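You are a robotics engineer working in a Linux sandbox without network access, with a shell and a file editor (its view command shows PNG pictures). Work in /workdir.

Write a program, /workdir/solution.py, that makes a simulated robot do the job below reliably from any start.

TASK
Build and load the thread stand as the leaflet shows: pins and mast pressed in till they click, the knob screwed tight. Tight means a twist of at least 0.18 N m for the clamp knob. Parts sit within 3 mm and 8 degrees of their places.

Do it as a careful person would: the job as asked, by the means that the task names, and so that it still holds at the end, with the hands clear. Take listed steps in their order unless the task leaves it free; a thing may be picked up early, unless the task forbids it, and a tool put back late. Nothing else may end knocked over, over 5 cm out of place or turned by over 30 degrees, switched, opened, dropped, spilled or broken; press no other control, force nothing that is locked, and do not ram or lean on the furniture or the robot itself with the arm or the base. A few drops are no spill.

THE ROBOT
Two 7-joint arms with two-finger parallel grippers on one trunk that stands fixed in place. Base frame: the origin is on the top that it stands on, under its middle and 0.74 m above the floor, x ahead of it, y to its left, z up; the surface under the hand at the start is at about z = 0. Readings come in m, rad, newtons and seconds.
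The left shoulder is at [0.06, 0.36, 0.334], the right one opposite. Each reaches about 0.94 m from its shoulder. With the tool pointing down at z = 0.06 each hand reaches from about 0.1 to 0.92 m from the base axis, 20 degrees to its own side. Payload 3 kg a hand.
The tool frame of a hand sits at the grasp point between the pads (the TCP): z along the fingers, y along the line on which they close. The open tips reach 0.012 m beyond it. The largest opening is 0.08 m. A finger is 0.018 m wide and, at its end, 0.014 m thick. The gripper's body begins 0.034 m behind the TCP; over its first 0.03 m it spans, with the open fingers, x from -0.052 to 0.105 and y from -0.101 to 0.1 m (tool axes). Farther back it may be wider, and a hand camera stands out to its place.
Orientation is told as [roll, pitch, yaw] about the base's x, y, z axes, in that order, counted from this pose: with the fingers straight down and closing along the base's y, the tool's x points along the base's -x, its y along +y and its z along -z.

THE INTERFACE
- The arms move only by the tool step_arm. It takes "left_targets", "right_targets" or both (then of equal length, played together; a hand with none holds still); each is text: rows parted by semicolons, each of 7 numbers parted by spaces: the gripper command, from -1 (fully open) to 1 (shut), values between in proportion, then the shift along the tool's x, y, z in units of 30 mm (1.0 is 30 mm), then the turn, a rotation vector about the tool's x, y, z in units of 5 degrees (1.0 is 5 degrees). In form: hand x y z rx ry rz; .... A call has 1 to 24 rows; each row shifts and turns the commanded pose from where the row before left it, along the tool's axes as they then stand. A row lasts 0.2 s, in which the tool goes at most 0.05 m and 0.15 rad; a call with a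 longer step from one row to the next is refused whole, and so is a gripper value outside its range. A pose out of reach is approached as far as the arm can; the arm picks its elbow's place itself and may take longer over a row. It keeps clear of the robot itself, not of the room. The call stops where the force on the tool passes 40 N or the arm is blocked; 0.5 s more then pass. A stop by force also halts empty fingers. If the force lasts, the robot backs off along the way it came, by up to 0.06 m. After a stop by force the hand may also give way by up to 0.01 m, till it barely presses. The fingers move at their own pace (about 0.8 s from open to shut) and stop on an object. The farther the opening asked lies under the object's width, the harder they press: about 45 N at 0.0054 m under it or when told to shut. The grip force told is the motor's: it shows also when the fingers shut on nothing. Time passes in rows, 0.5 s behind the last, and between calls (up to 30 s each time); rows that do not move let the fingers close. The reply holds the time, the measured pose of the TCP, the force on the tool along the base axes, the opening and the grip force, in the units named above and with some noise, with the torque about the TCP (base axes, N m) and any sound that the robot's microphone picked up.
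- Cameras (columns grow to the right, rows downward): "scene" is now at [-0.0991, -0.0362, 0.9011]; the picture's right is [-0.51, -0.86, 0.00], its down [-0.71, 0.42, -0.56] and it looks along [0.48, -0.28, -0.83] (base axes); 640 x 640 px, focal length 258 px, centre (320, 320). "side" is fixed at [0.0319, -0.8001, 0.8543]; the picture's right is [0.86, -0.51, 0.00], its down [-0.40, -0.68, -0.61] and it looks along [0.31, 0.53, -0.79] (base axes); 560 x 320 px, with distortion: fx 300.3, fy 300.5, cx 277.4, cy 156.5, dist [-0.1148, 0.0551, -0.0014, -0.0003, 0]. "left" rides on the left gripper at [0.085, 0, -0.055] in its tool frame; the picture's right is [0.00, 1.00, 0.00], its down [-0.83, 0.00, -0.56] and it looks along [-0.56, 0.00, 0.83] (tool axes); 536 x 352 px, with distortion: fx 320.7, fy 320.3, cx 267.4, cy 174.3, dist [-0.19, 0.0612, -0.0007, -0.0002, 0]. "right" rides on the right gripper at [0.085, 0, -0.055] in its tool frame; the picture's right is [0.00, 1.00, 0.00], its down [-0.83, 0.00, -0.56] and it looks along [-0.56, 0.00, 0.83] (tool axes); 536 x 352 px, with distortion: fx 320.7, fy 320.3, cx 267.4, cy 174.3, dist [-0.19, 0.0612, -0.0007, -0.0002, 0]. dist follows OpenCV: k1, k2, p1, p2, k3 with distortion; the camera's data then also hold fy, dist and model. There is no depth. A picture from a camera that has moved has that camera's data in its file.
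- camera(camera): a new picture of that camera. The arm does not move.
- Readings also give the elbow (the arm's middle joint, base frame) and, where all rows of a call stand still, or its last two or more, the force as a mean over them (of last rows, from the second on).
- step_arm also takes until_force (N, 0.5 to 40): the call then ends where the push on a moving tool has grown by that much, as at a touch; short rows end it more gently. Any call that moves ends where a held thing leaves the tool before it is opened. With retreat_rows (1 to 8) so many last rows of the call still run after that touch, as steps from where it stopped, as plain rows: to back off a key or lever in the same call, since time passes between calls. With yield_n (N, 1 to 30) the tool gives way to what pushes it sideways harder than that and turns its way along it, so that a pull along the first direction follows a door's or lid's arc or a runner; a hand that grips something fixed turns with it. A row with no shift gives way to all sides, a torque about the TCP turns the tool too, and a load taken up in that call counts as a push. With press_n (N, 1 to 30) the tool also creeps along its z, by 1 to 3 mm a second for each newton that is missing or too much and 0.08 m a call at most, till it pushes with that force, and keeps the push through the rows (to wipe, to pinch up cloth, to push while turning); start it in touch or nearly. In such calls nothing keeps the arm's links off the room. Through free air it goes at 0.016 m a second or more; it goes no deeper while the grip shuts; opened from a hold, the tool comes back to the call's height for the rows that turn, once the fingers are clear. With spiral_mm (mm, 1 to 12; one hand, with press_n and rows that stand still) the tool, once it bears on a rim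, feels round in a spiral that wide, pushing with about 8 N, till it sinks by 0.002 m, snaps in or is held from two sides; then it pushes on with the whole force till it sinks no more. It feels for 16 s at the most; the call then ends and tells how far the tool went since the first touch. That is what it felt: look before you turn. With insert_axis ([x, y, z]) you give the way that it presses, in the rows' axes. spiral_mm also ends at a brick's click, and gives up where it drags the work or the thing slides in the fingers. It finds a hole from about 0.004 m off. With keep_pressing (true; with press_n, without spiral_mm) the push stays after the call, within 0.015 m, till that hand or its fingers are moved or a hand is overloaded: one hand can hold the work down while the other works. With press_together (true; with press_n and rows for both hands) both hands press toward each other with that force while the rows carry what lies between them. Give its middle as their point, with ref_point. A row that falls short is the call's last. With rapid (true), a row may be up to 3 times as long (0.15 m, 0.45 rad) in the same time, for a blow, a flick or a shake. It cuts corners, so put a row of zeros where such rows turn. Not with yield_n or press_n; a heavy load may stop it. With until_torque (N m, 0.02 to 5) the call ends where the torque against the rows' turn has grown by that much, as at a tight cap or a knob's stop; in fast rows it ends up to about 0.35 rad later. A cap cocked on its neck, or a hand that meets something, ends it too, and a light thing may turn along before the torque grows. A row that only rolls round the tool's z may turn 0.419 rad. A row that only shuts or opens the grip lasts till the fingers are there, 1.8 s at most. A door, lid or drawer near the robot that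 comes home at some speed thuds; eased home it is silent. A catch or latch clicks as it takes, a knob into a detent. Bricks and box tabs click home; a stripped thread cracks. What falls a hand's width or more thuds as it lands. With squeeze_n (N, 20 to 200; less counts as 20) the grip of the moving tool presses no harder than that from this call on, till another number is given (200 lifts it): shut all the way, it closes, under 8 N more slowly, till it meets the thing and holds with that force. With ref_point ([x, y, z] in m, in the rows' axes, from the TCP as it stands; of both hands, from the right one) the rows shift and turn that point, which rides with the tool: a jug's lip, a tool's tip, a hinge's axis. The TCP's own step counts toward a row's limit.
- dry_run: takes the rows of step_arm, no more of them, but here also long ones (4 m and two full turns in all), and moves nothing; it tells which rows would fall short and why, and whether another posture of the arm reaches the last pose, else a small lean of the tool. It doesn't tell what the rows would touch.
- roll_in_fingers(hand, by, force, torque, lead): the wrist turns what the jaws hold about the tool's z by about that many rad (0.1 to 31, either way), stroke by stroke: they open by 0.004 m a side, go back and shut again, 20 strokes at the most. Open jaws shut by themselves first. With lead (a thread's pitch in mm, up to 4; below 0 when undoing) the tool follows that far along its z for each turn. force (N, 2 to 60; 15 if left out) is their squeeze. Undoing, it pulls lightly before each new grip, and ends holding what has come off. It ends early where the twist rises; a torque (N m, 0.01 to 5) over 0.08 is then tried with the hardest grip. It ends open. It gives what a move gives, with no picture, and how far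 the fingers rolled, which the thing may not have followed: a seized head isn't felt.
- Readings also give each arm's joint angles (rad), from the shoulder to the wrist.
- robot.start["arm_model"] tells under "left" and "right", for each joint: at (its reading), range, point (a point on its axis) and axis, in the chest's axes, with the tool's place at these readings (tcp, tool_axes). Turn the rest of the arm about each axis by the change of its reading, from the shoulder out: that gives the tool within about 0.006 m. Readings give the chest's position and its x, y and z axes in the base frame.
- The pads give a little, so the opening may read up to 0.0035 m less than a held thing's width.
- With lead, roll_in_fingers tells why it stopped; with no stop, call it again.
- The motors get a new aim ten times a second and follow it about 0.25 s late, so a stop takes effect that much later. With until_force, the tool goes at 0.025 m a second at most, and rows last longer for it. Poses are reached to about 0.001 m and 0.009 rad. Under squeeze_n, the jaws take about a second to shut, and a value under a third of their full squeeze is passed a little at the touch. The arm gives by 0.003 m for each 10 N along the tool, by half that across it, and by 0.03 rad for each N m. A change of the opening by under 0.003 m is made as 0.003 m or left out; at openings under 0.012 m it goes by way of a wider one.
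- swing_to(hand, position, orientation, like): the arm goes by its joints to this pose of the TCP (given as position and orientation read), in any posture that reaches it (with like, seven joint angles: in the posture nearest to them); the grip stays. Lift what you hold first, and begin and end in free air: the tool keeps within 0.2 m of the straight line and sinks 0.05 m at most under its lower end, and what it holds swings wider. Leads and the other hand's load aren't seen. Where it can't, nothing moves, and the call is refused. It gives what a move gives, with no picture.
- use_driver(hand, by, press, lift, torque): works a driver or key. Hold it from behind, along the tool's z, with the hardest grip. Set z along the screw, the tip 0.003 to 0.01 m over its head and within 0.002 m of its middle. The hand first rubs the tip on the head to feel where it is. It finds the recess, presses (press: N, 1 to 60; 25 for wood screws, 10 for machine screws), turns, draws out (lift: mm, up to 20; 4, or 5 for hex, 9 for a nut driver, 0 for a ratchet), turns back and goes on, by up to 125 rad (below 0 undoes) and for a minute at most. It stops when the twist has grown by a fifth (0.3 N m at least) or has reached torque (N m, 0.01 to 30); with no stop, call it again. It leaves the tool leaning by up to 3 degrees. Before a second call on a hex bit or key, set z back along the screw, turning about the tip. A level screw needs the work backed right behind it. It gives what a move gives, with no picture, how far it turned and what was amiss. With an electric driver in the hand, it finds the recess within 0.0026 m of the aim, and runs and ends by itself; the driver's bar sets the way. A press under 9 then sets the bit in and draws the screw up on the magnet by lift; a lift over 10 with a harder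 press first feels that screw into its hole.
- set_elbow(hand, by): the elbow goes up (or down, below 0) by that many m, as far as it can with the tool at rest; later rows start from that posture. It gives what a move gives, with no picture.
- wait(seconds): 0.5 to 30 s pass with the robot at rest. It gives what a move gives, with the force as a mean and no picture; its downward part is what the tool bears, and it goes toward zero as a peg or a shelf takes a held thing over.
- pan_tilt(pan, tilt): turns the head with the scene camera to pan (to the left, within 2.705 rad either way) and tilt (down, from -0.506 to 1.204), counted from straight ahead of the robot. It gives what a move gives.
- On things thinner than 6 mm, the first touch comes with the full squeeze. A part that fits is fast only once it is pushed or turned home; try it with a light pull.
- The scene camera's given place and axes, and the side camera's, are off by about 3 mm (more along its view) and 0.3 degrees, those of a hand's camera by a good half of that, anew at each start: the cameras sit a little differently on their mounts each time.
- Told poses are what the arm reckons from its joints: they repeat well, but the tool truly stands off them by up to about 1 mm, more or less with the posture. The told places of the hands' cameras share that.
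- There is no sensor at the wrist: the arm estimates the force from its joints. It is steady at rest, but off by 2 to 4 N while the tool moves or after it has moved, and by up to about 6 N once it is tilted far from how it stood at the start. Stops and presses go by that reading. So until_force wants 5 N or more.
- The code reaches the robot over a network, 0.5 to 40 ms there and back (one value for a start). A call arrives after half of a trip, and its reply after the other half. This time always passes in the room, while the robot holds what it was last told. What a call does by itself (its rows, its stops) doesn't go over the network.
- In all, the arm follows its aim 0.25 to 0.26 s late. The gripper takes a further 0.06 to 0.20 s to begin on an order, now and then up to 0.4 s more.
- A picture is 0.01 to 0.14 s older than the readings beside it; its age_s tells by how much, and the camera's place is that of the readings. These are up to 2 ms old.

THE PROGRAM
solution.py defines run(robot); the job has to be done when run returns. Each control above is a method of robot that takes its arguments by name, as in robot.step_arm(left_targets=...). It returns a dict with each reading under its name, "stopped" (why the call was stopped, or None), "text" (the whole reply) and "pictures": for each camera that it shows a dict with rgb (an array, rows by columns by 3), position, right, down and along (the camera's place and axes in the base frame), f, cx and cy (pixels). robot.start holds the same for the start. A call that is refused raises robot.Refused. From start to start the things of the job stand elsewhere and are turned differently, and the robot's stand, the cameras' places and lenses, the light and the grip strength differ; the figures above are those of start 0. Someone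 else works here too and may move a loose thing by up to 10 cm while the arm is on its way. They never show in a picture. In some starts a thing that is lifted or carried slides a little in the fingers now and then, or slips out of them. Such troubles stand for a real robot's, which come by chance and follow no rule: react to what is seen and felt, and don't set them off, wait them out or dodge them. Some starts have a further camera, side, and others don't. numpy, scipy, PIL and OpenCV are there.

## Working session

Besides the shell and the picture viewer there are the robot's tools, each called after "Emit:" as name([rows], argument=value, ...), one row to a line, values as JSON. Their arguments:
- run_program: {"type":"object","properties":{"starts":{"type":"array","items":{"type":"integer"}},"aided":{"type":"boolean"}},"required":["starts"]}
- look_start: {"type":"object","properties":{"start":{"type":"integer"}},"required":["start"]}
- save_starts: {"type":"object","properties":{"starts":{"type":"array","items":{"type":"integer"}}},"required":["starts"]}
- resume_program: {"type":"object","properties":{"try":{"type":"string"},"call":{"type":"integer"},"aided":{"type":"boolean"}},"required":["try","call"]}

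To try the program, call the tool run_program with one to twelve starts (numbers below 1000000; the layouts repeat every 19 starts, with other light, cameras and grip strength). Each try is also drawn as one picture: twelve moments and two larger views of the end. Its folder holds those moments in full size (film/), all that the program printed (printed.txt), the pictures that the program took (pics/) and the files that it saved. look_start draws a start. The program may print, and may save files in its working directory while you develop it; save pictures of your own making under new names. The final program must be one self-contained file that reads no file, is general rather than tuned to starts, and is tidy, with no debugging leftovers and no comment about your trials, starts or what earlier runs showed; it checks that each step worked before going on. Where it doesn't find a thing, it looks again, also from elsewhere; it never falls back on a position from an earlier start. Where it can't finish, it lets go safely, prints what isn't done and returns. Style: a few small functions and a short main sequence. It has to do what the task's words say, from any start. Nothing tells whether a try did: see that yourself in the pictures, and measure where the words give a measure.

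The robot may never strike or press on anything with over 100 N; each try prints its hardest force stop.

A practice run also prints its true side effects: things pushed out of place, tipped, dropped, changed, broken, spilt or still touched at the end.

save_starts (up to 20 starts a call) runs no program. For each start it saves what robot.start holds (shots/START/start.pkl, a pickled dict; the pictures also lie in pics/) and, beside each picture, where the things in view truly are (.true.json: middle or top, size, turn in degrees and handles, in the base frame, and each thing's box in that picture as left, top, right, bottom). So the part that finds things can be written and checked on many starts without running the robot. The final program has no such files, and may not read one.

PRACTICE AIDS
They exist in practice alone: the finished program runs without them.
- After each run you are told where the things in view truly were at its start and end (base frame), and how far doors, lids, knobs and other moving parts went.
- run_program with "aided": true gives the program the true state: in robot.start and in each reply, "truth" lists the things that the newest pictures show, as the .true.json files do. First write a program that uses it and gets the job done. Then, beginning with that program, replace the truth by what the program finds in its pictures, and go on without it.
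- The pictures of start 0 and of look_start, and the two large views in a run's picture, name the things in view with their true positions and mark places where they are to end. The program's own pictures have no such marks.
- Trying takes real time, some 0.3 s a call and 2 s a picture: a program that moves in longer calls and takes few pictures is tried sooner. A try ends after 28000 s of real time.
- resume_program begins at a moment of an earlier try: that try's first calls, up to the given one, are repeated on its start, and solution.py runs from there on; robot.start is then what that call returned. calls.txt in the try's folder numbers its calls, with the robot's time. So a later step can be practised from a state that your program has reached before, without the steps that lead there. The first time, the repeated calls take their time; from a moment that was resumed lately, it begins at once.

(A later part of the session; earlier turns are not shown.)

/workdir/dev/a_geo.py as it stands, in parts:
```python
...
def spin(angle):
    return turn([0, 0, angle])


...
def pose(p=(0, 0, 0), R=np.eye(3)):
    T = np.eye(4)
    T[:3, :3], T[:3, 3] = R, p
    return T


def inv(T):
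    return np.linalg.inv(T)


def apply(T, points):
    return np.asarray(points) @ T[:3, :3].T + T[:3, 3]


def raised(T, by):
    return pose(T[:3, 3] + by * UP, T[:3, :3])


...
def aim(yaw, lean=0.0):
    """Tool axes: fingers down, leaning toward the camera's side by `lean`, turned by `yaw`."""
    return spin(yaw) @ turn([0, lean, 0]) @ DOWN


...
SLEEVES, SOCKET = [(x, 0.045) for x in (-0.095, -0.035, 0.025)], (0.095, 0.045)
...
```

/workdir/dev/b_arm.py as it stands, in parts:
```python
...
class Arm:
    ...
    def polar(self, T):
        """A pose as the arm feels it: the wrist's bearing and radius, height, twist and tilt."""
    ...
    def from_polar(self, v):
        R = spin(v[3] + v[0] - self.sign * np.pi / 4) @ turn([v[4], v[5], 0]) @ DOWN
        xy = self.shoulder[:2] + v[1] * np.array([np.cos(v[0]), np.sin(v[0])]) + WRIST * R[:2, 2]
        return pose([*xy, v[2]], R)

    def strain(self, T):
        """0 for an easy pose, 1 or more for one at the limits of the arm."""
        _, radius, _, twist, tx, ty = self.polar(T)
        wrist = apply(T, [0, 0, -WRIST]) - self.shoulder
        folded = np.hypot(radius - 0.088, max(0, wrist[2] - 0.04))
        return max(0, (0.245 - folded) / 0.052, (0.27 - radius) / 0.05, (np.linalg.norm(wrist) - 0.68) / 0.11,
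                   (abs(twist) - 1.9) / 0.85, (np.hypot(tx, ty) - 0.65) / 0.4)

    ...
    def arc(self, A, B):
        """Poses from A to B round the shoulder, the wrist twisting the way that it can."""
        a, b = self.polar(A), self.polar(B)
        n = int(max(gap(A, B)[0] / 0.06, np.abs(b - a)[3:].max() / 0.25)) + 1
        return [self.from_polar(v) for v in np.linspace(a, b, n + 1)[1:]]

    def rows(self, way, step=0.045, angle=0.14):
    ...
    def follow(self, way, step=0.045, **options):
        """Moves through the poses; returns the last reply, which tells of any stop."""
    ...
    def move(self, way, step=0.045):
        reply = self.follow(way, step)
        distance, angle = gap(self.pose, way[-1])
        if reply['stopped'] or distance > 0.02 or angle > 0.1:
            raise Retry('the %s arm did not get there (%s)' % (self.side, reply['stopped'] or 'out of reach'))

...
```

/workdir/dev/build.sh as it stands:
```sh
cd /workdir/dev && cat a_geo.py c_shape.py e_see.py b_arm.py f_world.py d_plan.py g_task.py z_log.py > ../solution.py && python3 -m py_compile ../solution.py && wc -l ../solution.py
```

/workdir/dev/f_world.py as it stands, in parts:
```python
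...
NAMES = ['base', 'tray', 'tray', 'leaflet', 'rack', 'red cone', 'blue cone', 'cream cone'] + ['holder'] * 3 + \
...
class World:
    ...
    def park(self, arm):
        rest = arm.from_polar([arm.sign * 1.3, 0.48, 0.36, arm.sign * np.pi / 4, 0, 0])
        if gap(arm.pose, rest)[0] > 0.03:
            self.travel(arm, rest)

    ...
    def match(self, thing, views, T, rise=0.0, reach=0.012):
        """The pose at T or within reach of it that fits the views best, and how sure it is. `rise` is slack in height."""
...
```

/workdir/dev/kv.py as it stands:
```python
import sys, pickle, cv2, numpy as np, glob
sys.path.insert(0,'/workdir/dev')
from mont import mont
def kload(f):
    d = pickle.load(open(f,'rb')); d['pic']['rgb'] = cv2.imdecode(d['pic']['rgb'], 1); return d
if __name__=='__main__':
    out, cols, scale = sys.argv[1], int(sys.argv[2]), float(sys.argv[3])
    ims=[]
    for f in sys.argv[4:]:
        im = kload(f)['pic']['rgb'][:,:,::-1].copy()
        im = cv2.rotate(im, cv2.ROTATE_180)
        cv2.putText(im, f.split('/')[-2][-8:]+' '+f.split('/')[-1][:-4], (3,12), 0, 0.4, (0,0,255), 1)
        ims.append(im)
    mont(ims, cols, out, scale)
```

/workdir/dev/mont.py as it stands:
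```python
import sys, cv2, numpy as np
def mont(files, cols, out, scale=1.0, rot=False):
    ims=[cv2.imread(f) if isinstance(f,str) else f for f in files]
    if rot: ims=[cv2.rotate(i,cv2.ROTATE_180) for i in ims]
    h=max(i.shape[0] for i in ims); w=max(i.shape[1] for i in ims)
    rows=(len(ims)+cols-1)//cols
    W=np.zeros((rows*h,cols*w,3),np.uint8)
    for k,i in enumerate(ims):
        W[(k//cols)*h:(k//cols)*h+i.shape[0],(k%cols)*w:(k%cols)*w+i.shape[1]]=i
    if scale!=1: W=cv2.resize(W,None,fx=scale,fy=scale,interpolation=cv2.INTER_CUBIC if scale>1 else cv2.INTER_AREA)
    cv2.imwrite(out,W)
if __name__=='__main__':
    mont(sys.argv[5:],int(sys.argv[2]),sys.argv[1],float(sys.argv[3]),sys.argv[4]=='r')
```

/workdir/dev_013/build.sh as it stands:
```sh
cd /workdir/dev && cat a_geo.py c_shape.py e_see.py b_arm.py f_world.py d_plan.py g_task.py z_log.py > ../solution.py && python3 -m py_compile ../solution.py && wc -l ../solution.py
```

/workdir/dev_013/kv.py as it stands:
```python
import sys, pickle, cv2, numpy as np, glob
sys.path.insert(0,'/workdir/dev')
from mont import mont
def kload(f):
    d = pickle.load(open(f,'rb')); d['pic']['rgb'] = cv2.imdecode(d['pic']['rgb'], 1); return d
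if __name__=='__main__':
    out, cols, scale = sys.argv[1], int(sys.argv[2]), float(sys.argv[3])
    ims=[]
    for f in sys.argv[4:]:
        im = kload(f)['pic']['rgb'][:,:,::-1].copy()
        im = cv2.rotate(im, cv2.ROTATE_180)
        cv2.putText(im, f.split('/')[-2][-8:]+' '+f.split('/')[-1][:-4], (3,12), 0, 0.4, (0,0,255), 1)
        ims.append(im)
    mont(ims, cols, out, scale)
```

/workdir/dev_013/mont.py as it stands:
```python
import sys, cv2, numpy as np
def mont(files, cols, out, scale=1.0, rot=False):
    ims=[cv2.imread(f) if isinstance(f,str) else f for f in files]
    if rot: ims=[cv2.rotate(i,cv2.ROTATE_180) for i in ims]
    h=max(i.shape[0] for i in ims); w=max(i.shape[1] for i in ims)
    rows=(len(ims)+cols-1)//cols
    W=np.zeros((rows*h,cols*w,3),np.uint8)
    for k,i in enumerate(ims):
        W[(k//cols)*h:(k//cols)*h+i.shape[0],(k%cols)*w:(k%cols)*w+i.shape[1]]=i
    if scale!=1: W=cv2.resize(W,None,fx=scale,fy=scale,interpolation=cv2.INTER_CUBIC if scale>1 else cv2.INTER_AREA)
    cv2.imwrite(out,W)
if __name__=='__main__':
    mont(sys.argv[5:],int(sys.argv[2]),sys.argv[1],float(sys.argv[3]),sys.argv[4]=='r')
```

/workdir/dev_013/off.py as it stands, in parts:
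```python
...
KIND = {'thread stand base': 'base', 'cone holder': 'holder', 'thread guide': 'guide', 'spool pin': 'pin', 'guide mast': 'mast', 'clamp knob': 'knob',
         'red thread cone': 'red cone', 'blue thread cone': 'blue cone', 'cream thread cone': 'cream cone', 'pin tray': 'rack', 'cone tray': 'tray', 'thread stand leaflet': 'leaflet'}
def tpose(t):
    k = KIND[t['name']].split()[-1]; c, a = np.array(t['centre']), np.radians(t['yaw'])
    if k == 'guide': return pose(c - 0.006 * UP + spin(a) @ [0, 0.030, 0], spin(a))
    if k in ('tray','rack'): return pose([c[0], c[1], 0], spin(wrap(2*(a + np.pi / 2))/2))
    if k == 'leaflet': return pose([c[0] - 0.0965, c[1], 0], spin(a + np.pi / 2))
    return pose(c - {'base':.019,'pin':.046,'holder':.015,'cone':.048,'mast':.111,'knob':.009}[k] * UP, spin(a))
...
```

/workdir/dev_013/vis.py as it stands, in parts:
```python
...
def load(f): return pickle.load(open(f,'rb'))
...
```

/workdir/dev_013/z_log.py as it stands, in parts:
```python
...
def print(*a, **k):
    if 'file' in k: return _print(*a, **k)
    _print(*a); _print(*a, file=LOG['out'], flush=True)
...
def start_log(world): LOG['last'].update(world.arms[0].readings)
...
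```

```bash
cd /workdir
cat > dev/layouts.py <<'E'
"""true layouts -> dev/layouts.pkl"""
exec(open('/workdir/dev/off.py').read())
import json
L={}
for n in range(19):
    tr={}
    for f in glob.glob('/workdir/shots/%d/pics/*.true.json'%n):
        for t in json.load(open(f))['things']:
            if t['name'] in KIND: tr[(t['name'],tuple(np.round(t['centre'],2)))]=t
    items=[(KIND[t['name']],tpose(t)) for t in tr.values()]
    have=[k for k,_ in items]
    mast=[T for k,T in items if k=='mast'][0]
    if 'rack' not in have: items.append(('rack',mast@pose(R=spin(np.pi/2))@pose([-SOCKET[0],-SOCKET[1],-0.004])))
    rack=[T for k,T in items if k=='rack'][0]
    if 'tray' not in have: items.append(('tray',pose([.325,round(rack[1,3]+.53,1)+.03 if n!=9 else .03,0])))
    items.append(('tray',rack))
    if n in(10,18): items=[(k,pose([.325,.23,0]) if k=='tray' and T[1,3]>0 else T) for k,T in items]
    if n==14: items=[(k,pose([.325,.13,0]) if k=='tray' and T[1,3]>0 else T) for k,T in items]
    L[n]=items
    g=lambda name:[tuple(T[:2,3].round(2).tolist()) for k,T in items if name in k]
    print(n,sorted(set(NAMES)-set(k for k,_ in items)),len(items),g('tray'),'cones',[(k[0],)+tuple(T[:2,3].round(2).tolist()) for k,T in items if 'cone' in k],'knob',g('knob'))
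pickle.dump(L,open('/workdir/dev/layouts.pkl','wb'))
E
python3 dev/layouts.py; grep -h "fell short\|fall short\|falls short" runs/0*/printed.txt runs/0*/calls_full.txt runs/0*/log.txt 2>/dev/null | cut -c1-260 | sort | uniq -c | sort -rn | head -12
```

```text
0 [] 17 [(0.32, 0.03), (0.32, -0.5)] cones [('r', 0.32, 0.07), ('c', 0.42, 0.07), ('b', 0.24, 0.07)] knob [(0.43, -0.55)]
1 [] 17 [(0.34, 0.23), (0.34, -0.31)] cones [('r', 0.34, 0.27), ('c', 0.43, 0.27), ('b', 0.27, 0.3)] knob [(0.44, -0.36)]
2 [] 17 [(0.33, 0.23), (0.34, -0.32)] cones [('r', 0.33, 0.28), ('c', 0.42, 0.27), ('b', 0.24, 0.28)] knob [(0.44, -0.36)]
3 [] 17 [(0.32, 0.13), (0.32, -0.4)] cones [('r', 0.32, 0.17), ('c', 0.42, 0.17), ('b', 0.24, 0.17)] knob [(0.43, -0.44)]
4 [] 17 [(0.32, 0.03), (0.34, -0.5)] cones [('r', 0.32, 0.07), ('c', 0.42, 0.07), ('b', 0.24, 0.07)] knob [(0.45, -0.54)]
5 [] 17 [(0.32, 0.28), (0.32, -0.25)] cones [('r', 0.32, 0.32), ('c', 0.42, 0.32), ('b', 0.24, 0.32)] knob [(0.43, -0.3)]
6 [] 17 [(0.32, 0.23), (0.32, -0.3)] cones [('r', 0.32, 0.27), ('c', 0.42, 0.27), ('b', 0.24, 0.27)] knob [(0.43, -0.35)]
7 [] 17 [(0.32, 0.33), (0.32, -0.2)] cones [('r', 0.26, 0.38), ('c', 0.42, 0.37), ('b', 0.41, 0.29)] knob [(0.43, -0.24)]
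8 [] 17 [(0.32, 0.28), (0.32, -0.25)] cones [('r', 0.32, 0.32), ('c', 0.42, 0.32), ('b', 0.24, 0.32)] knob [(0.43, -0.3)]
9 [] 17 [(0.32, 0.03), (0.32, -0.53)] cones [('r', 0.32, 0.07), ('c', 0.42, 0.07), ('b', 0.21, 0.08)] knob [(0.42, -0.59)]
10 [] 17 [(0.32, 0.23), (0.32, -0.3)] cones [('r', 0.32, 0.27), ('c', 0.42, 0.27), ('b', 0.24, 0.27)] knob [(0.43, -0.34)]
11 [] 17 [(0.32, 0.28), (0.33, -0.27)] cones [('r', 0.32, 0.33), ('c', 0.42, 0.33), ('b', 0.24, 0.32)] knob [(0.43, -0.32)]
12 [] 17 [(0.32, 0.23), (0.33, -0.3)] cones [('r', 0.32, 0.27), ('c', 0.42, 0.27), ('b', 0.24, 0.27)] knob [(0.43, -0.36)]
13 [] 17 [(0.32, 0.33), (0.33, -0.19)] cones [('r', 0.32, 0.37), ('c', 0.42, 0.37), ('b', 0.24, 0.39)] knob [(0.43, -0.24)]
14 [] 17 [(0.32, 0.13), (0.32, -0.4)] cones [('r', 0.32, 0.18), ('c', 0.41, 0.18), ('b', 0.23, 0.18)] knob [(0.43, -0.44)]
15 [] 17 [(0.32, 0.28), (0.32, -0.25)] cones [('r', 0.32, 0.32), ('c', 0.42, 0.32), ('b', 0.24, 0.32)] knob [(0.43, -0.3)]
16 [] 17 [(0.32, 0.23), (0.34, -0.31)] cones [('r', 0.33, 0.28), ('c', 0.42, 0.28), ('b', 0.24, 0.28)] knob [(0.44, -0.36)]
17 [] 17 [(0.32, 0.33), (0.32, -0.2)] cones [('r', 0.32, 0.37), ('c', 0.42, 0.37), ('b', 0.24, 0.37)] knob [(0.43, -0.24)]
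18 [] 17 [(0.32, 0.23), (0.32, -0.3)] cones [('r', 0.32, 0.27), ('c', 0.42, 0.27), ('b', 0.24, 0.28)] knob [(0.43, -0.34)]
      1 [0.28, -0.355, 0.09] 3.0 0 right hand would fall short: row 2 (row 2: the arm would meet the robot's body; short by 0.098 m and 0.0 rad; another posture of the arm reaches the last pose)
      1 [0.28, -0.355, 0.09] 0 0 right hand would fall short: row 2 (row 2: the arm would meet the robot's body; short by 0.091 m and 0.0 rad; another posture of the arm reaches the last pose)
      1 [0.23, -0.455, 0.09] 0 0 right hand would fall short: row 2 (row 2: the arm would meet the robot's body; short by 0.145 m and 0.0 rad; another posture of the arm reaches the last pose)
      1 [0.23, -0.455, 0.09] -1.57 0 right hand would fall short: row 2 (row 2: the arm would meet the robot's body; short by 0.145 m and 0.0 rad; another posture of the arm reaches the last pose)
      1 [0.23, -0.355, 0.2] 0 0 right hand would fall short: row 2 (row 2: the arm would meet the robot's body; short by 0.08 m and 0.0 rad; no clear posture reaches the last pose from here; it does with the tool turned by [-0.367, 0.367, 0.0] rad about the base axes)
      1 [0.23, -0.355, 0.09] 1.57 0 right hand would fall short: row 2 (row 2: the arm would meet the robot's body; short by 0.139 m and 0.0 rad; no clear posture reaches the last pose from here; it does with the tool turned by [0.0, 0.524, 0.0] rad about the base axe
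      1 [0.23, -0.355, 0.09] 0 0.4 right hand would fall short: row 2 (row 2: the arm would meet the robot's body; short by 0.02 m and 0.0 rad; no clear posture reaches the last pose from here; it does with the tool turned by [-0.175, 0.192, 0.07] rad about the base a
      1 [0.23, -0.355, 0.09] 0 0 right hand would fall short: row 2 (row 2: the arm would meet the robot's body; short by 0.142 m and 0.0 rad; no clear posture reaches the last pose from here; it does with the tool turned by [-0.192, 0.192, 0.0] rad about the base axe
      1 [0.23, -0.355, 0.02] 0 0 right hand would fall short: row 2 (row 2: the arm would meet the robot's body; short by 0.183 m and 0.0 rad; no clear posture reaches the last pose from here; it does with the tool turned by [0.0, 0.524, 0.0] rad about the base axes)
      1 [0.2, 0.05, 0.25] -1.57 0 right hand would fall short: row 2 (row 2: the arm would meet the robot's body; short by 0.011 m and 0.0 rad; another posture of the arm reaches the last pose)
      1 [ 409] dry right right hand would fall short: row 17 (row 17: the arm would meet the robot's body; short by 0.017 m and 0.0 rad; another posture of the arm reaches the
      1 [ 409] dry right right hand would fall short: row 16 (row 16: the arm would meet the robot's body; short by 0.018 m and 0.0 rad; another posture of the arm reaches the
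```

```bash
cd /workdir; echo 123; grep -n "mast\|knob\|RETRY" runs/014_start123/log.txt | cut -c1-165 | sed -n '3,40p'; echo 121; sed -n '/== mast/,$p' runs/014_start121/log.txt | grep "mast\|base\|down\|step_arm" | cut -c1-165 | head -34
```

```text
123
73:[ 457] == mast right cost 0.6701 direct [-0.06, 0.38, 0.2, 0.71, -0.0, 0.6] [0.41, 0.33, 0.2, -1.32, 0.0, 0.6]
74:[ 462]   see k042 mast 0.40  [0.4234, -0.4984, 0.004] yaw 83.2 tilt 0.5 err [0.3, 0.7, -0.0]
80:mast: it does not go in
81:[ 521] RETRY
91:[ 581]   see k052 knob 0.48  [0.4205, -0.5906, 0.004] yaw 0.0 tilt 0.0 err [-1.5, 0.4, 0.0]
92:[ 581]   see k052 mast 0.39 ['0.11'] [0.4228, -0.5006, 0.004] yaw 81.2 tilt 0.3 err [-1.4, -0.2, -0.0]
93:[ 581] == mast right cost 1.3727 direct [-0.07, 0.38, 0.2, 0.7, -0.0, 0.59] [0.4, 0.33, 0.2, -1.33, -0.0, 0.6]
94:[ 591]   see k053 mast 0.45  [0.4233, -0.499, 0.004] yaw 82.2 tilt 0.6 err [-0.7, 0.8, -0.0]
99:[ 639]   see k055 mast 0.50  [0.2428, -0.2155, 0.012] yaw -7.4 tilt 0.0 err [-1.2, 0.5, 0.0]
106:[ 696]   see k060 mast 0.43  [0.2447, -0.2144, 0.012] yaw -7.5 tilt 0.0 err [0.7, 1.6, 0.0]
109:[ 715] == knob right cost 3.2331 VIA [0.4      0.086997 0.004   ] [-0.57, 0.43, 0.02, 0.05, 0.0, 0.0] [0.92, 0.56, 0.02, -0.14, 0.0, 0.0]
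110:[ 720]   see k062 knob 0.50  [0.421, -0.5912, 0.004] yaw 0.0 tilt 0.0 err [-1.0, -0.2, 0.0]
111:[ 739]   see k063 knob 0.43  [0.4025, 0.0877, 0.004] yaw 75.0 tilt 0.0 err [0.5, -0.3, 0.0]
112:[ 754] == knob left cost 2.0391 VIA [0.32     0.086997 0.004   ] [-0.67, 0.44, 0.02, -0.11, 0.0, 0.0] [-0.81, 0.38, 0.02, 0.02, 0.0, 0.0]
113:[ 762]   see k064 knob 0.35 NO  [0.4021, 0.0885, 0.004] yaw 75.0 tilt 0.0 err [0.1, 0.5, 0.0]
114:knob: it is no longer where it was
115:[ 762] RETRY
121:[ 799]   see k073 knob 0.59 ['0.03'] [0.4018, 0.0877, 0.004] yaw 75.0 tilt 0.0 err [-0.2, -0.3, 0.0]
122:[ 799] == knob right cost 2.7268 VIA [0.4        0.08775927 0.004     ] [0.92, 0.56, 0.02, -0.13, 0.0, 0.0] [0.92, 0.56, 0.02, -0.14, 0.0, 0.0]
123:[ 816]   see k074 knob 0.35 NO  [0.4023, 0.0883, 0.004] yaw 75.0 tilt 0.0 err [0.3, 0.3, 0.0]
124:knob: it is no longer where it was
125:[ 816] RETRY
131:[ 867]   see k083 knob 0.63 ['0.02'] [0.4018, 0.0876, 0.004] yaw 75.0 tilt 0.0 err [-0.2, -0.4, 0.0]
132:[ 881] == knob left cost 3.2079 VIA [0.28       0.02824572 0.004     ] [-0.74, 0.46, 0.02, -0.04, -0.0, 0.2] [-1.06, 0.43, 0.02, 0.01, 0.0, 0.2]
133:[ 890]   see k084 knob 0.37  [0.4024, 0.0871, 0.004] yaw 75.0 tilt 0.0 err [0.4, -0.9, 0.0]
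134:[ 904]   see k085 knob 0.49  [0.2796, 0.0281, 0.004] yaw 60.0 tilt 0.0 err [-0.4, 1.1, 0.0]
135:[ 904] == knob left cost 3.207 VIA [0.28       0.02824572 0.004     ] [-1.06, 0.43, 0.02, 0.01, 0.0, 0.2] [-1.06, 0.43, 0.02, 0.01, 0.0, 0.2]
136:[ 911]   see k086 knob 0.48  [0.2797, 0.0276, 0.004] yaw 60.0 tilt 0.0 err [-0.3, 0.6, 0.0]
137:[ 923]   see k087 knob 0.47  [0.2792, 0.0281, 0.004] yaw 60.0 tilt 0.0 err [0.2, 0.1, 0.0]
138:[ 923] == knob left cost 3.207 VIA [0.28       0.02824572 0.004     ] [-1.06, 0.43, 0.02, 0.01, 0.0, 0.2] [-1.06, 0.43, 0.02, 0.01, 0.0, 0.2]
139:[ 929]   see k088 knob 0.48  [0.2794, 0.0281, 0.004] yaw 60.0 tilt 0.0 err [0.4, 0.1, 0.0]
140:[ 942]   see k089 knob 0.48  [0.2796, 0.0289, 0.004] yaw 60.0 tilt 0.0 err [-0.4, 0.9, 0.0]
141:[ 942] == knob left cost 3.207 VIA [0.28       0.02824572 0.004     ] [-1.06, 0.43, 0.02, 0.01, 0.0, 0.2] [-1.06, 0.43, 0.02, 0.01, 0.0, 0.2]
142:[ 948]   see k090 knob 0.46  [0.2797, 0.0288, 0.004] yaw 60.0 tilt 0.0 err [-0.3, 0.8, 0.0]
143:[ 961]   see k091 knob 0.47  [0.2794, 0.0277, 0.004] yaw 60.0 tilt 0.0 err [0.4, 0.7, 0.0]
144:[ 961] == knob left cost 3.207 VIA [0.28       0.02824572 0.004     ] [-1.06, 0.43, 0.02, 0.01, 0.0, 0.2] [-1.06, 0.43, 0.02, 0.01, 0.0, 0.2]
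145:[ 967]   see k092 knob 0.45  [0.2793, 0.0271, 0.004] yaw 60.0 tilt 0.0 err [0.3, 0.1, 0.0]
146:[ 979]   see k093 knob 0.47  [0.2795, 0.0284, 0.004] yaw 60.0 tilt 0.0 err [-0.5, 0.4, 0.0]
121
[ 408] == mast left cost 0.0075 direct [-0.96, 0.63, 0.2, 0.18, -0.0, 0.0] [-0.93, 0.39, 0.2, -0.08, 0.0, 0.0]
[ 412]   see k042 mast 0.49  [0.42, -0.1556, 0.004] yaw 89.9 tilt 0.2 err [-0.0, -0.9, -0.0]
[ 420]   see k043 base 0.33 NO  [0.2505, 0.0586, 0.0] yaw -102.4 tilt 0.0 err [0.5, -1.4, -0.0]
mast: the base is no longer where it was
[ 428] down [-0.0002, -0.0008, -0.0001]
[ 464]   see k052 base 0.74  [0.2509, 0.0587, 0.0] yaw -102.4 tilt 0.0 err [0.9, -1.3, -0.0]
[ 464]   see k052 mast 0.28 ['0.09'] [0.4226, -0.1554, 0.004] yaw 88.7 tilt 1.4 err [-0.7, -0.1, -0.0]
[ 464] == mast right cost 0.0222 direct [0.51, 0.43, 0.2, 0.26, 0.02, 0.0] [1.05, 0.47, 0.2, -0.48, 0.0, 0.0]
[ 474]   see k053 mast 0.40  [0.4241, -0.1557, 0.004] yaw 86.0 tilt 2.1 err [2.2, -1.0, -0.1]
[ 484]   see k054 base 0.19 NO  [0.2509, 0.0591, 0.0] yaw -102.4 tilt 0.0 err [0.9, -0.9, -0.0]
mast: the base is no longer where it was
[ 494] down [0.0008, 0.0004, 0.0079]
[ 542]   see k063 base 0.73  [0.2508, 0.0588, 0.0] yaw -102.5 tilt 0.0 err [0.8, -1.2, -0.0]
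[ 542]   see k063 mast 0.43 ['0.08'] [0.4265, -0.1549, 0.004] yaw 89.2 tilt 0.1 err [-0.4, -1.1, -0.0]
[ 554] == mast left cost 0.609 direct [-0.89, 0.58, 0.2, 0.09, -0.0, -0.3] [-0.79, 0.35, 0.2, -0.21, -0.0, -0.3]
[ 563]   see k064 mast 0.55  [0.4267, -0.1545, 0.004] yaw 90.0 tilt 0.3 err [-0.4, -1.2, -0.0]
[ 573]   see k065 base 0.22 NO  [0.251, 0.0591, 0.0] yaw -102.4 tilt 0.0 err [1.0, -0.9, -0.0]
mast: the base is no longer where it was
[ 583] down [0.0007, -0.0004, 0.0001]
[ 620]   see k074 base 0.73  [0.2509, 0.0587, 0.0] yaw -102.4 tilt 0.0 err [0.9, -1.3, -0.0]
[ 620]   see k074 mast 0.52 ['0.10'] [0.4268, -0.1545, 0.004] yaw 90.4 tilt 0.2 err [0.1, -0.8, -0.0]
[ 620] == mast right cost 0.6205 direct [0.63, 0.45, 0.2, 0.17, 0.0, 0.3] [1.09, 0.53, 0.2, -0.52, 0.0, 0.3]
[ 630]   see k075 mast 0.55  [0.427, -0.1547, 0.004] yaw 88.5 tilt 0.1 err [0.2, -0.9, -0.0]
[ 640]   see k076 base 0.60  [0.2509, 0.0591, 0.0] yaw -102.4 tilt 0.0 err [0.9, -0.9, -0.0]
[ 644] down [-0.0002, -0.0011, 0.0258]
[ 662] down [-0.0007, -0.0039, 0.0257]
[ 666] down [-0.0005, 0.0001, 0.0254]
[ 684] down [0.0014, 0.0067, 0.0243]
mast: it does not go in
[ 691] down [-0.0002, 0.0004, 0.0162]
[ 709] down [0.0009, -0.002, 0.0146]
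[ 714] down [-0.0006, 0.0025, 0.0144]
[ 732] down [0.0035, -0.0015, 0.0151]
[ 781]   see k085 base 0.73  [0.251, 0.0589, 0.0] yaw -102.5 tilt 0.0 err [1.0, -1.1, -0.0]
```

```bash
cd /workdir; cat > /tmp/t.py <<'E'
exec(open('/workdir/dev/off.py').read())
for run in sorted(glob.glob('runs/014_*')):
    out={}
    for f in sorted(glob.glob(run+'/k*.pkl')):
        d=pickle.load(open(f,'rb'))
        for t in d['truth'] or []:
            if t['name']=='thread stand base': B=tpose(t)
        for t in d['truth'] or []:
            if t['name']=='spool pin' and .055<t['centre'][2]<.066:
                p=apply(inv(B),t['centre']); i=int(round(p[0]/.085))
                l=out.setdefault(i,[]); z=round(t['centre'][2]*1e3)
                if not l or l[-1][1]!=z: l.append((int(d['time']),z))
    print(run[-3:],out)
E
python3 /tmp/t.py; grep -n "== pin\|down\|snap" runs/014_start127/log.txt | cut -c1-200 | head -16; awk '$1>=150 && $1<=182' runs/014_start127/calls_full.txt | grep -v camera | sed 's/np.float64//g; s/insert_axis[^}]*//; s/\] \[[^]]*\] \[[^]]*\] \[\(.\?\)\([^0-9-]\)/] ... \1\2/' | cut -c1-200 | tail -14;  python3 dev/kv.py v/s1.png 3 0.9 runs/014_start121/k043.pkl runs/014_start121/k054.pkl runs/014_start121/k076.pkl runs/014_start123/k064.pkl runs/014_start127/k034.pkl runs/014_start123/k043.pkl
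```

```text
114 {-1: [(145, 59)], 0: [(168, 58)], 1: [(204, 58)]}
117 {-1: [(278, 58)], 0: [(305, 58)], 1: [(328, 58)]}
121 {-1: [(171, 58)], 0: [(211, 58)], 1: [(233, 59), (484, 58), (512, 59)]}
122 {-1: [(169, 59)], 0: [(199, 58)], 1: [(230, 58)]}
123 {-1: [(175, 58)], 0: [(198, 58)], 1: [(232, 58)]}
127 {-1: [(158, 58)], 0: [(179, 62), (271, 61)], 1: [(209, 58)]}
128 {-1: [(160, 58)], 0: [(193, 58)], 1: [(218, 58)]}
132 {-1: [(155, 58)], 0: [(182, 58)], 1: [(213, 60)]}
21:[ 104] == pin left cost 0.437 direct [-1.2, 0.57, 0.08, 1.15, 0.0, 0.2] [-1.27, 0.31, 0.09, 1.15, -0.0, 0.2]
24:[ 151] down [0.0001, 0.0003, 0.0105]
25:[ 156] step_arm ['the left tool went since the first touch: [0.0002, -0.0003, -0.0049]', 'heard: snap', 'stopped in row 5 (left hand): it sank and bears again, or is held from two sides; the comman
26:[ 156] down [0.0005, -0.0005, 0.0002]
28:[ 159] == pin left cost 0.0199 direct [-1.13, 0.56, 0.08, -0.5, -0.0, 0.0] [-1.11, 0.33, 0.09, -0.05, 0.0, 0.0]
31:[ 177] step_arm ['heard: snap', 'stopped in row 6 (left hand): the force on the tool changed by as much as was asked; the commanded pose now li']
32:[ 177] down [-0.0001, -0.0, 0.0038]
34:[ 180] == pin left cost 0.4076 direct [-1.16, 0.63, 0.08, -0.21, -0.01, 0.4] [-1.12, 0.45, 0.09, -0.04, -0.0, 0.4]
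37:[ 199] down [-0.0003, 0.0011, 0.008]
38:[ 206] step_arm ['the left tool went since the first touch: [0.0006, 0.0014, -0.005]', 'heard: snap', 'stopped in row 5 (left hand): it sank and bears again, or is held from two sides; the commande
39:[ 207] down [0.0008, 0.0022, 0.0001]
44:[ 228] down [0.0007, -0.0003, -0.0035]
49:[ 269] down [0.0003, -0.0001, -0.004]
54:[ 308] down [0.0, -0.0001, -0.0045]
59:[ 332] down [0.0002, -0.0001, 0.0209]
60:[ 350] down [-0.0005, -0.0027, 0.0204]
158.6 step_arm left {} [0.1282, 0.096, 0.148] [-0.002, 0.204, -0.899] [-0.5, -0.3, -1.4] 0.032 0.1 [-1.012, 0.614, 2.087, 2.957, -0.634, 0.846, 0.824] [0.2001, 0.4482, 0.616] []
163.7 step_arm left {} [0.299, -0.1451, 0.1396] [-0.002, -0.002, -2.412] [-1.3, 0.2, -0.1] 0.032 0.1 [0.014, 0.744, 1.157, 2.126, -0.906, 0.904, -0.695] [0.2968, 0.281, 0.5439] []
164.8 step_arm left {} [0.2984, -0.1457, 0.1103] [0.002, 0.005, -2.409] [-1.9, 0.9, -0.4] 0.032 0.1 [0.065, 0.789, 1.091, 2.117, -0.976, 0.871, -0.651] [0.306, 0.2708, 0.5299] []
165.8 wait left {'seconds': 0.5} [0.2984, -0.1455, 0.1105] [0.002, 0.005, -2.409] [-1.7, 0.9, -0.5] 0.032 0.1 [0.063, 0.787, 1.093, 2.119, -0.976, 0.871, -0.651] [0.306, 0.2708, 0.5299] []
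166.5 step_arm left {} [0.2974, -0.1465, 0.1094] [0.002, 0.005, -2.409] [-0.6, 0.1, -0.6] 0.032 0.2 [0.068, 0.791, 1.089, 2.115, -0.976, 0.871, -0.648] [0.306, 0.27, 0.5289] []
167.5 wait left {'seconds': 0.5} [0.2974, -0.1464, 0.1097] [0.002, 0.005, -2.409] [-0.7, 0.5, -0.3] 0.032 0.0 [0.068, 0.789, 1.091, 2.117, -0.976, 0.871, -0.648] [0.306, 0.2699, 0.53] []
169.4 step_arm left {'until_force': 10} [0.2978, -0.1459, 0.0798] [0.002, 0.005, -2.409] [0.1, 1.0, 1.8] 0.032 0.2 [0.119, 0.831, 1.018, 2.103, -1.03, 0.831, -0.621] [0.313, 0.259, 0.5149] []
170.6 step_arm left {'squeeze_n': 200} [0.2978, -0.1458, 0.0797] [0.002, 0.005, -2.409] [0.1, 1.0, 1.8] 0.01 40.6 [0.119, 0.831, 1.018, 2.101, -1.03, 0.831, -0.621] [0.313, 0.259, 0.5149] []
171.9 step_arm left {} [0.2976, -0.1454, 0.1198] [0.002, 0.005, -2.409] [-0.4, 0.0, -0.8] 0.01 41.1 [0.056, 0.763, 1.105, 2.124, -0.946, 0.874, -0.665] [0.301, 0.2728, 0.5371] []
174.2 step_arm left {} [0.2063, 0.0653, 0.1213] [-0.004, 0.0, -1.95] [0.3, -1.1, -1.5] 0.01 41.2 [-0.894, 0.482, 1.763, 2.876, -0.955, 0.588, -0.187] [0.2059, 0.413, 0.6211] []
175.1 step_arm left {} [0.2076, 0.0654, 0.1115] [-0.002, -0.002, -1.95] [-0.5, -0.3, -0.1] 0.01 41.0 [-0.831, 0.438, 1.691, 2.873, -0.962, 0.536, -0.187] [0.2047, 0.3969, 0.6239] []
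176.8 step_arm left {'until_force': 6} [0.2075, 0.0651, 0.0915] [-0.002, -0.004, -1.949] [-0.5, -1.0, -7.6] 0.01 40.5 [-0.646, 0.288, 1.52, 2.878, -0.873, 0.375, -0.241] [0.1851, 0.3511, 0.6359] ['hea
178.2 step_arm left {} [0.2075, 0.065, 0.0915] [-0.004, -0.002, -1.949] [-0.5, 0.2, -0.7] 0.032 0.0 [-0.642, 0.29, 1.518, 2.876, -0.871, 0.379, -0.241] [0.1851, 0.3511, 0.6359] []
179.5 step_arm left {} [0.2072, 0.0656, 0.1529] [-0.004, -0.002, -1.949] [-0.2, 0.0, -1.6] 0.032 0.1 [-1.052, 0.583, 1.957, 2.882, -0.883, 0.716, -0.237] [0.2, 0.4509, 0.6149] []
```

View /workdir/v/s1.png

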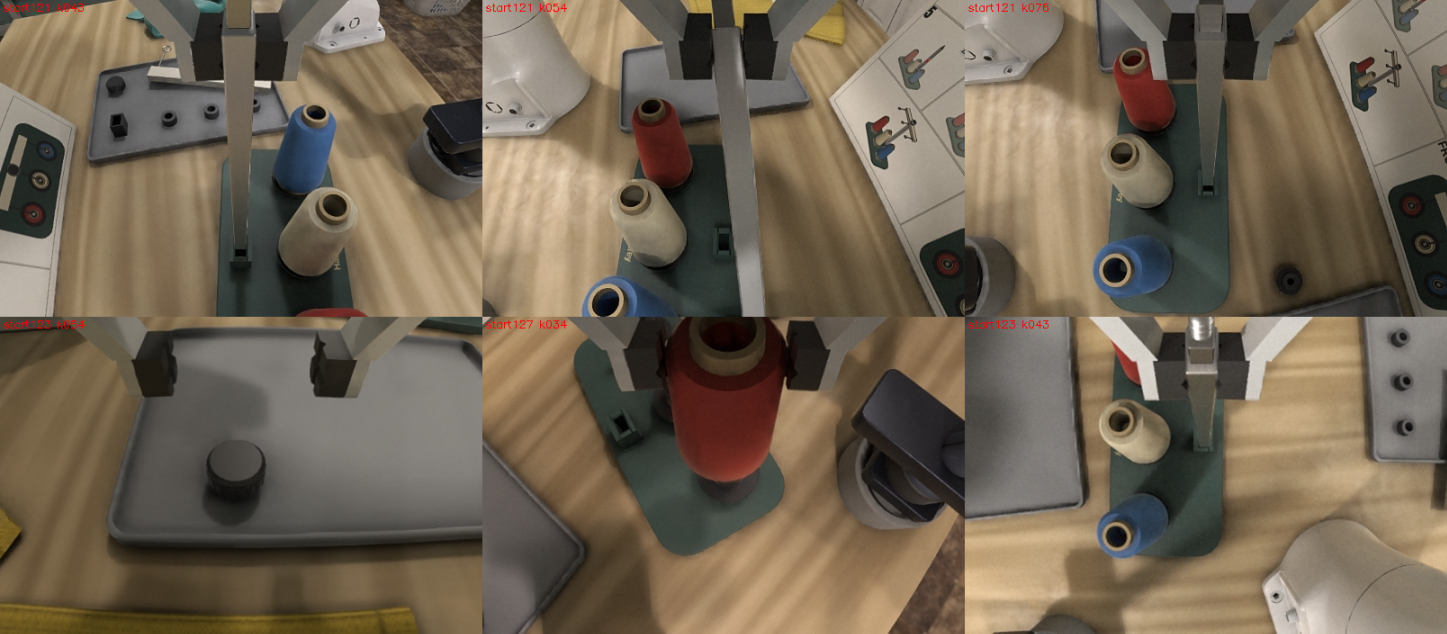

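```bash
cd /workdir
cat > dev/calls.py <<'E'
import sys,re
run,a,b=sys.argv[1],float(sys.argv[2]),float(sys.argv[3])
for l in open(run+'/calls_full.txt'):
    if l.startswith('None') or not a<=float(l.split()[0])<=b: continue
    m=re.match(r"(\S+) (\S+) (\S+) (\{.*?\}) (\[.*?\]) (\[.*?\]) (\[.*?\]) (\S+) (\S+) (\[.*?\]) (\[.*?\]) (.*)",re.sub(r"'insert_axis': \[.*?\],? ?",'',l))
    t,c,s,o,p,r,f,w,g,j,e,x=m.groups()
    print(t,c[:4],s[0],o.replace("'",''),p,r,f,w,g,j if len(sys.argv)>4 else '',x[:130] if x!='[]' else '')
E
python3 dev/calls.py runs/014_start127 314 383; echo; python3 dev/calls.py runs/014_start123 462 505 | grep -v wait;  grep -h "cone" runs/014_start128/log.txt | cut -c1-150 | sed -n '4,14p'; grep -A3 "== cream" runs/014_start128/log.txt | grep down | head -3
```

```text
314.3 step l {} [0.3244, 0.3732, 0.1374] [0.002, 0.396, -0.785] [0.4, -0.9, -2.1] 0.0719 0.0  
315.3 step l {} [0.3243, 0.3729, 0.1076] [0.0, 0.4, -0.785] [-1.6, -0.8, -0.8] 0.0719 0.1  
316.3 wait l {seconds: 0.5} [0.3244, 0.3729, 0.1078] [0.0, 0.398, -0.787] [-1.5, -0.8, -0.8] 0.0719 0.0  
317.1 step l {} [0.3254, 0.3729, 0.1076] [0.0, 0.398, -0.787] [-1.3, 0.0, -1.0] 0.0719 0.1  
319.0 step l {until_force: 10} [0.3258, 0.3736, 0.0783] [0.002, 0.398, -0.786] [-1.2, -0.9, -0.5] 0.0719 0.1  
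320.9 step l {squeeze_n: 20} [0.3258, 0.3736, 0.0782] [0.002, 0.398, -0.786] [-1.0, -0.7, -0.2] 0.0448 19.6  
322.7 step l {} [0.3255, 0.3736, 0.1181] [0.0, 0.396, -0.787] [-1.1, -0.2, -2.8] 0.0406 19.1  
326.1 step l {} [0.1292, 0.0955, 0.2007] [0.004, 0.4, -0.899] [-0.3, 1.6, -3.5] 0.0406 18.6  
327.0 step l {} [0.1276, 0.0944, 0.1907] [0.002, 0.401, -0.9] [-0.9, 0.4, -1.8] 0.0406 18.8  
328.0 wait l {seconds: 0.5} [0.1276, 0.0945, 0.1908] [0.002, 0.402, -0.899] [-0.8, 0.4, -2.0] 0.0406 19.0  
328.7 step l {} [0.1258, 0.0953, 0.1901] [0.002, 0.401, -0.901] [-0.4, -0.9, -1.5] 0.0406 19.0  
332.4 step l {until_force: 6} [0.1263, 0.095, 0.1241] [-0.002, 0.394, -0.901] [-0.2, 0.9, -0.2] 0.0404 19.2  ["stopped in row 16 (left hand): the force on the tool changed by as much as was asked; the commanded pose now lies on the row's l
349.5 step l {press_n: 8, spiral_mm: 3} [0.1261, 0.0924, 0.1236] [0.005, 0.398, -0.923] [1.2, 2.0, 3.7] 0.0397 19.7  ['the left tool went since the first touch: [-0.0003, -0.0022, -0.0003]']
350.3 step l {until_force: 6} [0.1256, 0.0924, 0.1236] [0.004, 0.398, -0.911] [0.1, 1.6, -1.7] 0.0397 19.9  ["stopped in row 2 (left hand): the force on the tool changed by as much as was asked; the commanded pose now lies on the row's li
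352.2 step l {} [0.1248, 0.0927, 0.1902] [-0.005, 0.4, -0.906] [-0.5, 0.4, -2.7] 0.0397 19.4  
352.9 step l {} [0.1256, 0.0947, 0.1898] [-0.005, 0.4, -0.897] [-0.3, 0.6, -1.3] 0.0397 19.5  
354.0 wait l {seconds: 0.5} [0.1255, 0.0947, 0.1898] [-0.005, 0.4, -0.897] [-0.3, 0.6, -1.3] 0.0397 19.8  
354.7 step l {} [0.1268, 0.0949, 0.1905] [-0.005, 0.4, -0.897] [0.7, 0.7, -2.2] 0.0397 19.7  
355.7 wait l {seconds: 0.5} [0.1268, 0.0949, 0.1904] [-0.005, 0.4, -0.897] [0.8, 0.7, -2.2] 0.0397 19.3  
356.4 step l {} [0.1254, 0.0956, 0.1903] [0.009, 0.403, -0.901] [-0.5, 0.9, -2.2] 0.0397 19.4  
357.5 wait l {seconds: 0.5} [0.1254, 0.0956, 0.1902] [0.007, 0.403, -0.903] [-0.6, 0.9, -2.2] 0.0397 19.6  
358.2 step l {} [0.1263, 0.0949, 0.19] [-0.005, 0.4, -0.906] [-0.6, 1.1, -1.5] 0.0397 20.5  
361.9 step l {until_force: 6} [0.1263, 0.0943, 0.1237] [-0.005, 0.398, -0.906] [-0.5, 1.1, 0.8] 0.0397 19.4  ["stopped in row 16 (left hand): the force on the tool changed by as much as was asked; the commanded pose now lies on the row's l
378.8 step l {press_n: 8, spiral_mm: 6} [0.1201, 0.0941, 0.1242] [-0.003, 0.393, -0.904] [1.0, -1.0, 6.4] 0.0395 18.6  ['the left tool went since the first touch: [-0.0062, 0.0003, 0.0008]']
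379.7 step l {until_force: 6} [0.1196, 0.095, 0.1244] [0.0, 0.394, -0.902] [0.4, 0.4, -1.1] 0.0395 18.8  ["stopped in row 2 (left hand): the force on the tool changed by as much as was asked; the commanded pose now lies on the row's li
381.4 step l {} [0.1191, 0.0955, 0.1904] [-0.001, 0.396, -0.904] [-0.2, 0.9, -2.4] 0.0395 19.2  
382.4 step l {} [0.1193, 0.0957, 0.2103] [-0.001, 0.396, -0.904] [-0.8, 0.4, -2.9] 0.0395 18.5  

462.0 step r {} [0.4216, -0.4989, 0.2571] [-0.002, 0.597, 1.436] [-0.4, -1.4, -0.2] 0.0393 0.1  
463.0 step r {} [0.4234, -0.4991, 0.2272] [-0.003, 0.595, 1.445] [0.2, -0.6, -0.1] 0.0393 0.2  
464.7 step r {} [0.423, -0.4999, 0.2254] [-0.002, 0.593, 1.454] [0.2, -1.6, -0.9] 0.0393 0.0  
466.6 step r {until_force: 10} [0.4235, -0.4997, 0.1957] [-0.004, 0.593, 1.454] [-0.6, -1.5, -0.1] 0.0393 0.1  
467.8 step r {squeeze_n: 200} [0.4234, -0.4997, 0.1955] [-0.002, 0.593, 1.454] [-0.6, -1.3, 0.1] 0.0101 39.4  
469.1 step r {} [0.423, -0.4995, 0.2358] [-0.004, 0.593, 1.454] [0.7, -1.0, -1.8] 0.0101 38.8  
473.4 step r {} [0.2424, -0.2159, 0.2524] [0.004, 0.602, -0.124] [1.7, 0.8, -1.6] 0.0101 38.7  
474.2 step r {} [0.2422, -0.2148, 0.2415] [0.005, 0.601, -0.133] [2.1, -0.5, -0.6] 0.0101 38.9  
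476.0 step r {} [0.2441, -0.2135, 0.2419] [0.005, 0.601, -0.141] [1.7, 0.3, -2.3] 0.0101 39.0  
477.4 step r {until_force: 6} [0.2438, -0.2134, 0.2294] [-0.005, 0.602, -0.146] [3.2, 0.6, 1.8] 0.0101 38.9  ["stopped in row 4 (right hand): the force on the tool changed by as much as was asked; the commanded pose now lies on the row's l
494.3 step r {press_n: 8, spiral_mm: 3} [0.2451, -0.216, 0.229] [0.007, 0.599, -0.14] [2.8, 0.4, 6.6] 0.0101 38.6  ['the right tool went since the first touch: [0.001, -0.0027, -0.0004]']
495.2 step r {until_force: 6} [0.2444, -0.2162, 0.2289] [0.009, 0.6, -0.14] [1.9, 1.5, -0.1] 0.0101 39.2  ["stopped in row 2 (right hand): the force on the tool changed by as much as was asked; the commanded pose now lies on the row's l
496.1 step r {} [0.2439, -0.2161, 0.2414] [-0.004, 0.6, -0.145] [1.2, 0.0, -2.2] 0.0101 39.4  
496.8 step r {} [0.2433, -0.2137, 0.2422] [-0.005, 0.6, -0.145] [1.9, 0.0, -2.0] 0.0101 39.2  
498.5 step r {} [0.2436, -0.2127, 0.2415] [-0.004, 0.6, -0.145] [1.9, -0.1, -1.2] 0.0101 38.8  
500.2 step r {} [0.2437, -0.2142, 0.2413] [-0.004, 0.6, -0.145] [1.9, -0.3, -1.6] 0.0101 39.2  
501.6 step r {until_force: 6} [0.2437, -0.2139, 0.2289] [-0.004, 0.6, -0.145] [2.1, -0.8, 1.4] 0.0101 39.0  ["stopped in row 5 (right hand): the force on the tool changed by as much as was asked; the commanded pose now lies on the row's l
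[ 318] == red cone left cost 0.071 direct [-0.61, 0.32, 0.08, 0.61, 0.0, 0.0] [-1.18, 0.6, 0.1, 0.1, 0.0, 0.0]
[ 325]   see k033 red cone 0.36  [0.3236, 0.1753, 0.004] yaw 0.0 tilt 0.0 err [0.6, 0.3, 0.0]
[ 345]   see k035 red cone 0.37  [0.2878, -0.1949, 0.0308] yaw -61.9 tilt 0.0 err [0.8, 0.1, 1.8]
[ 345] == cream cone left cost 0.0048 direct [-0.48, 0.4, 0.08, -0.04, 0.0, 0.0] [-1.2, 0.52, 0.1, 0.12, 0.0, 0.0]
[ 350]   see k036 cream cone 0.35  [0.4135, 0.1757, 0.004] yaw 0.0 tilt 0.0 err [0.5, -0.3, 0.0]
[ 371]   see k038 cream cone 0.46  [0.2472, -0.1196, 0.0322] yaw -31.9 tilt 0.0 err [0.2, 0.4, 3.2]
cream cone: it does not sit right
[ 456]   see k047 blue cone 0.47  [0.2332, 0.1751, 0.004] yaw 0.0 tilt 0.0 err [0.2, 0.1, 0.0]
[ 456]   see k047 cream cone 0.54 ['0.52'] [0.2468, -0.1197, 0.0322] yaw -31.9 tilt 0.0 err [0.8, 0.3, 3.2]
[ 456] == cream cone right cost 0.2007 direct [1.01, 0.33, 0.11, 0.01, -0.0, 0.2] [1.01, 0.33, 0.1, 0.01, -0.0, 0.2]
[ 468]   see k048 cream cone 0.39  [0.2472, -0.1203, 0.0322] yaw -31.9 tilt 0.0 err [1.2, -0.3, 3.2]
[ 369] down [-0.0005, -0.0008, -0.0001]
[ 486] down [-0.0, 0.002, 0.003]
```

```bash
cd /workdir
cat > dev/probe1.py <<'E'
def run(robot):
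    w = World(robot); start_log(w); L, R = w.arms; rng = np.random.default_rng(0); out = []
    for arm in w.arms: arm.follow([raised(arm.command, max(0, 0.36 - arm.command[2, 3]))])
    for arm in w.arms: w.park(arm)
    for pan in (-2.6, -1.7, 1.7, 2.6):
        robot.pan_tilt(pan=pan, tilt=0.45); cv2.imwrite('pan%+.1f.png' % pan, robot.camera(camera='scene')['pictures']['scene']['rgb'][:, :, ::-1])
    def probe(arm, other, centre, n, tag, r0, r1, a0, a1):
        for _ in range(n):
            while True:
                r, a = rng.uniform(r0, r1), rng.uniform(a0, a1)
                T = pose([centre[0] + r * np.cos(a), centre[1] + r * np.sin(a), rng.choice([0.02, 0.09, 0.15, 0.24, 0.3, 0.37])], aim(rng.uniform(-np.pi, np.pi), rng.choice([0, 0, 0.3, -0.3, 0.6, -0.6])))
                if abs(arm.polar(T)[3]) < 2.5 and (arm.strain(T) < 0.9 if tag != 'own' else arm.strain(T) < 2.2) and T[0, 3] > 0.1: break
            way = arm.arc(arm.command, T); way = way[::-(len(way) // 3 + 1)][::-1]
            try: text = robot.dry_run(**{arm.side + '_targets': ';'.join(arm.rows(way, 2.0, 3.2))})['text']
            except robot.Refused as e: text = 'refused'
            out.append(dict(tag=tag, side=arm.side, T=T, text=text, rows=len(way), q=arm.readings[other.side + '_joint angles'], elbow=arm.readings[other.side + '_elbow']))
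    L.move(L.arc(L.command, L.from_polar([-0.8, 0.5, 0.36, 0, 0, 0])))
    probe(L, R, R.shoulder, 450, 'other', 0.15, 0.32, -0.2, 1.5)
    probe(L, R, L.shoulder, 450, 'own', 0.13, 0.36, -1.45, 0.3)
    probe(L, R, (0, 0), 120, 'pole', 0.1, 0.22, -1.0, 1.0)
    R.move(R.arc(R.command, R.from_polar([-1.9, 0.56, 0.4, -np.pi / 4, 0, 0])))
    probe(L, R, R.shoulder, 350, 'other2', 0.15, 0.32, -0.2, 1.5)
    pickle.dump(out, open('probe.pkl', 'wb')); print(len(out))
E
cd dev; cat a_geo.py c_shape.py e_see.py b_arm.py f_world.py d_plan.py z_log.py probe1.py > ../solution.py
```

```text
(no output)
```

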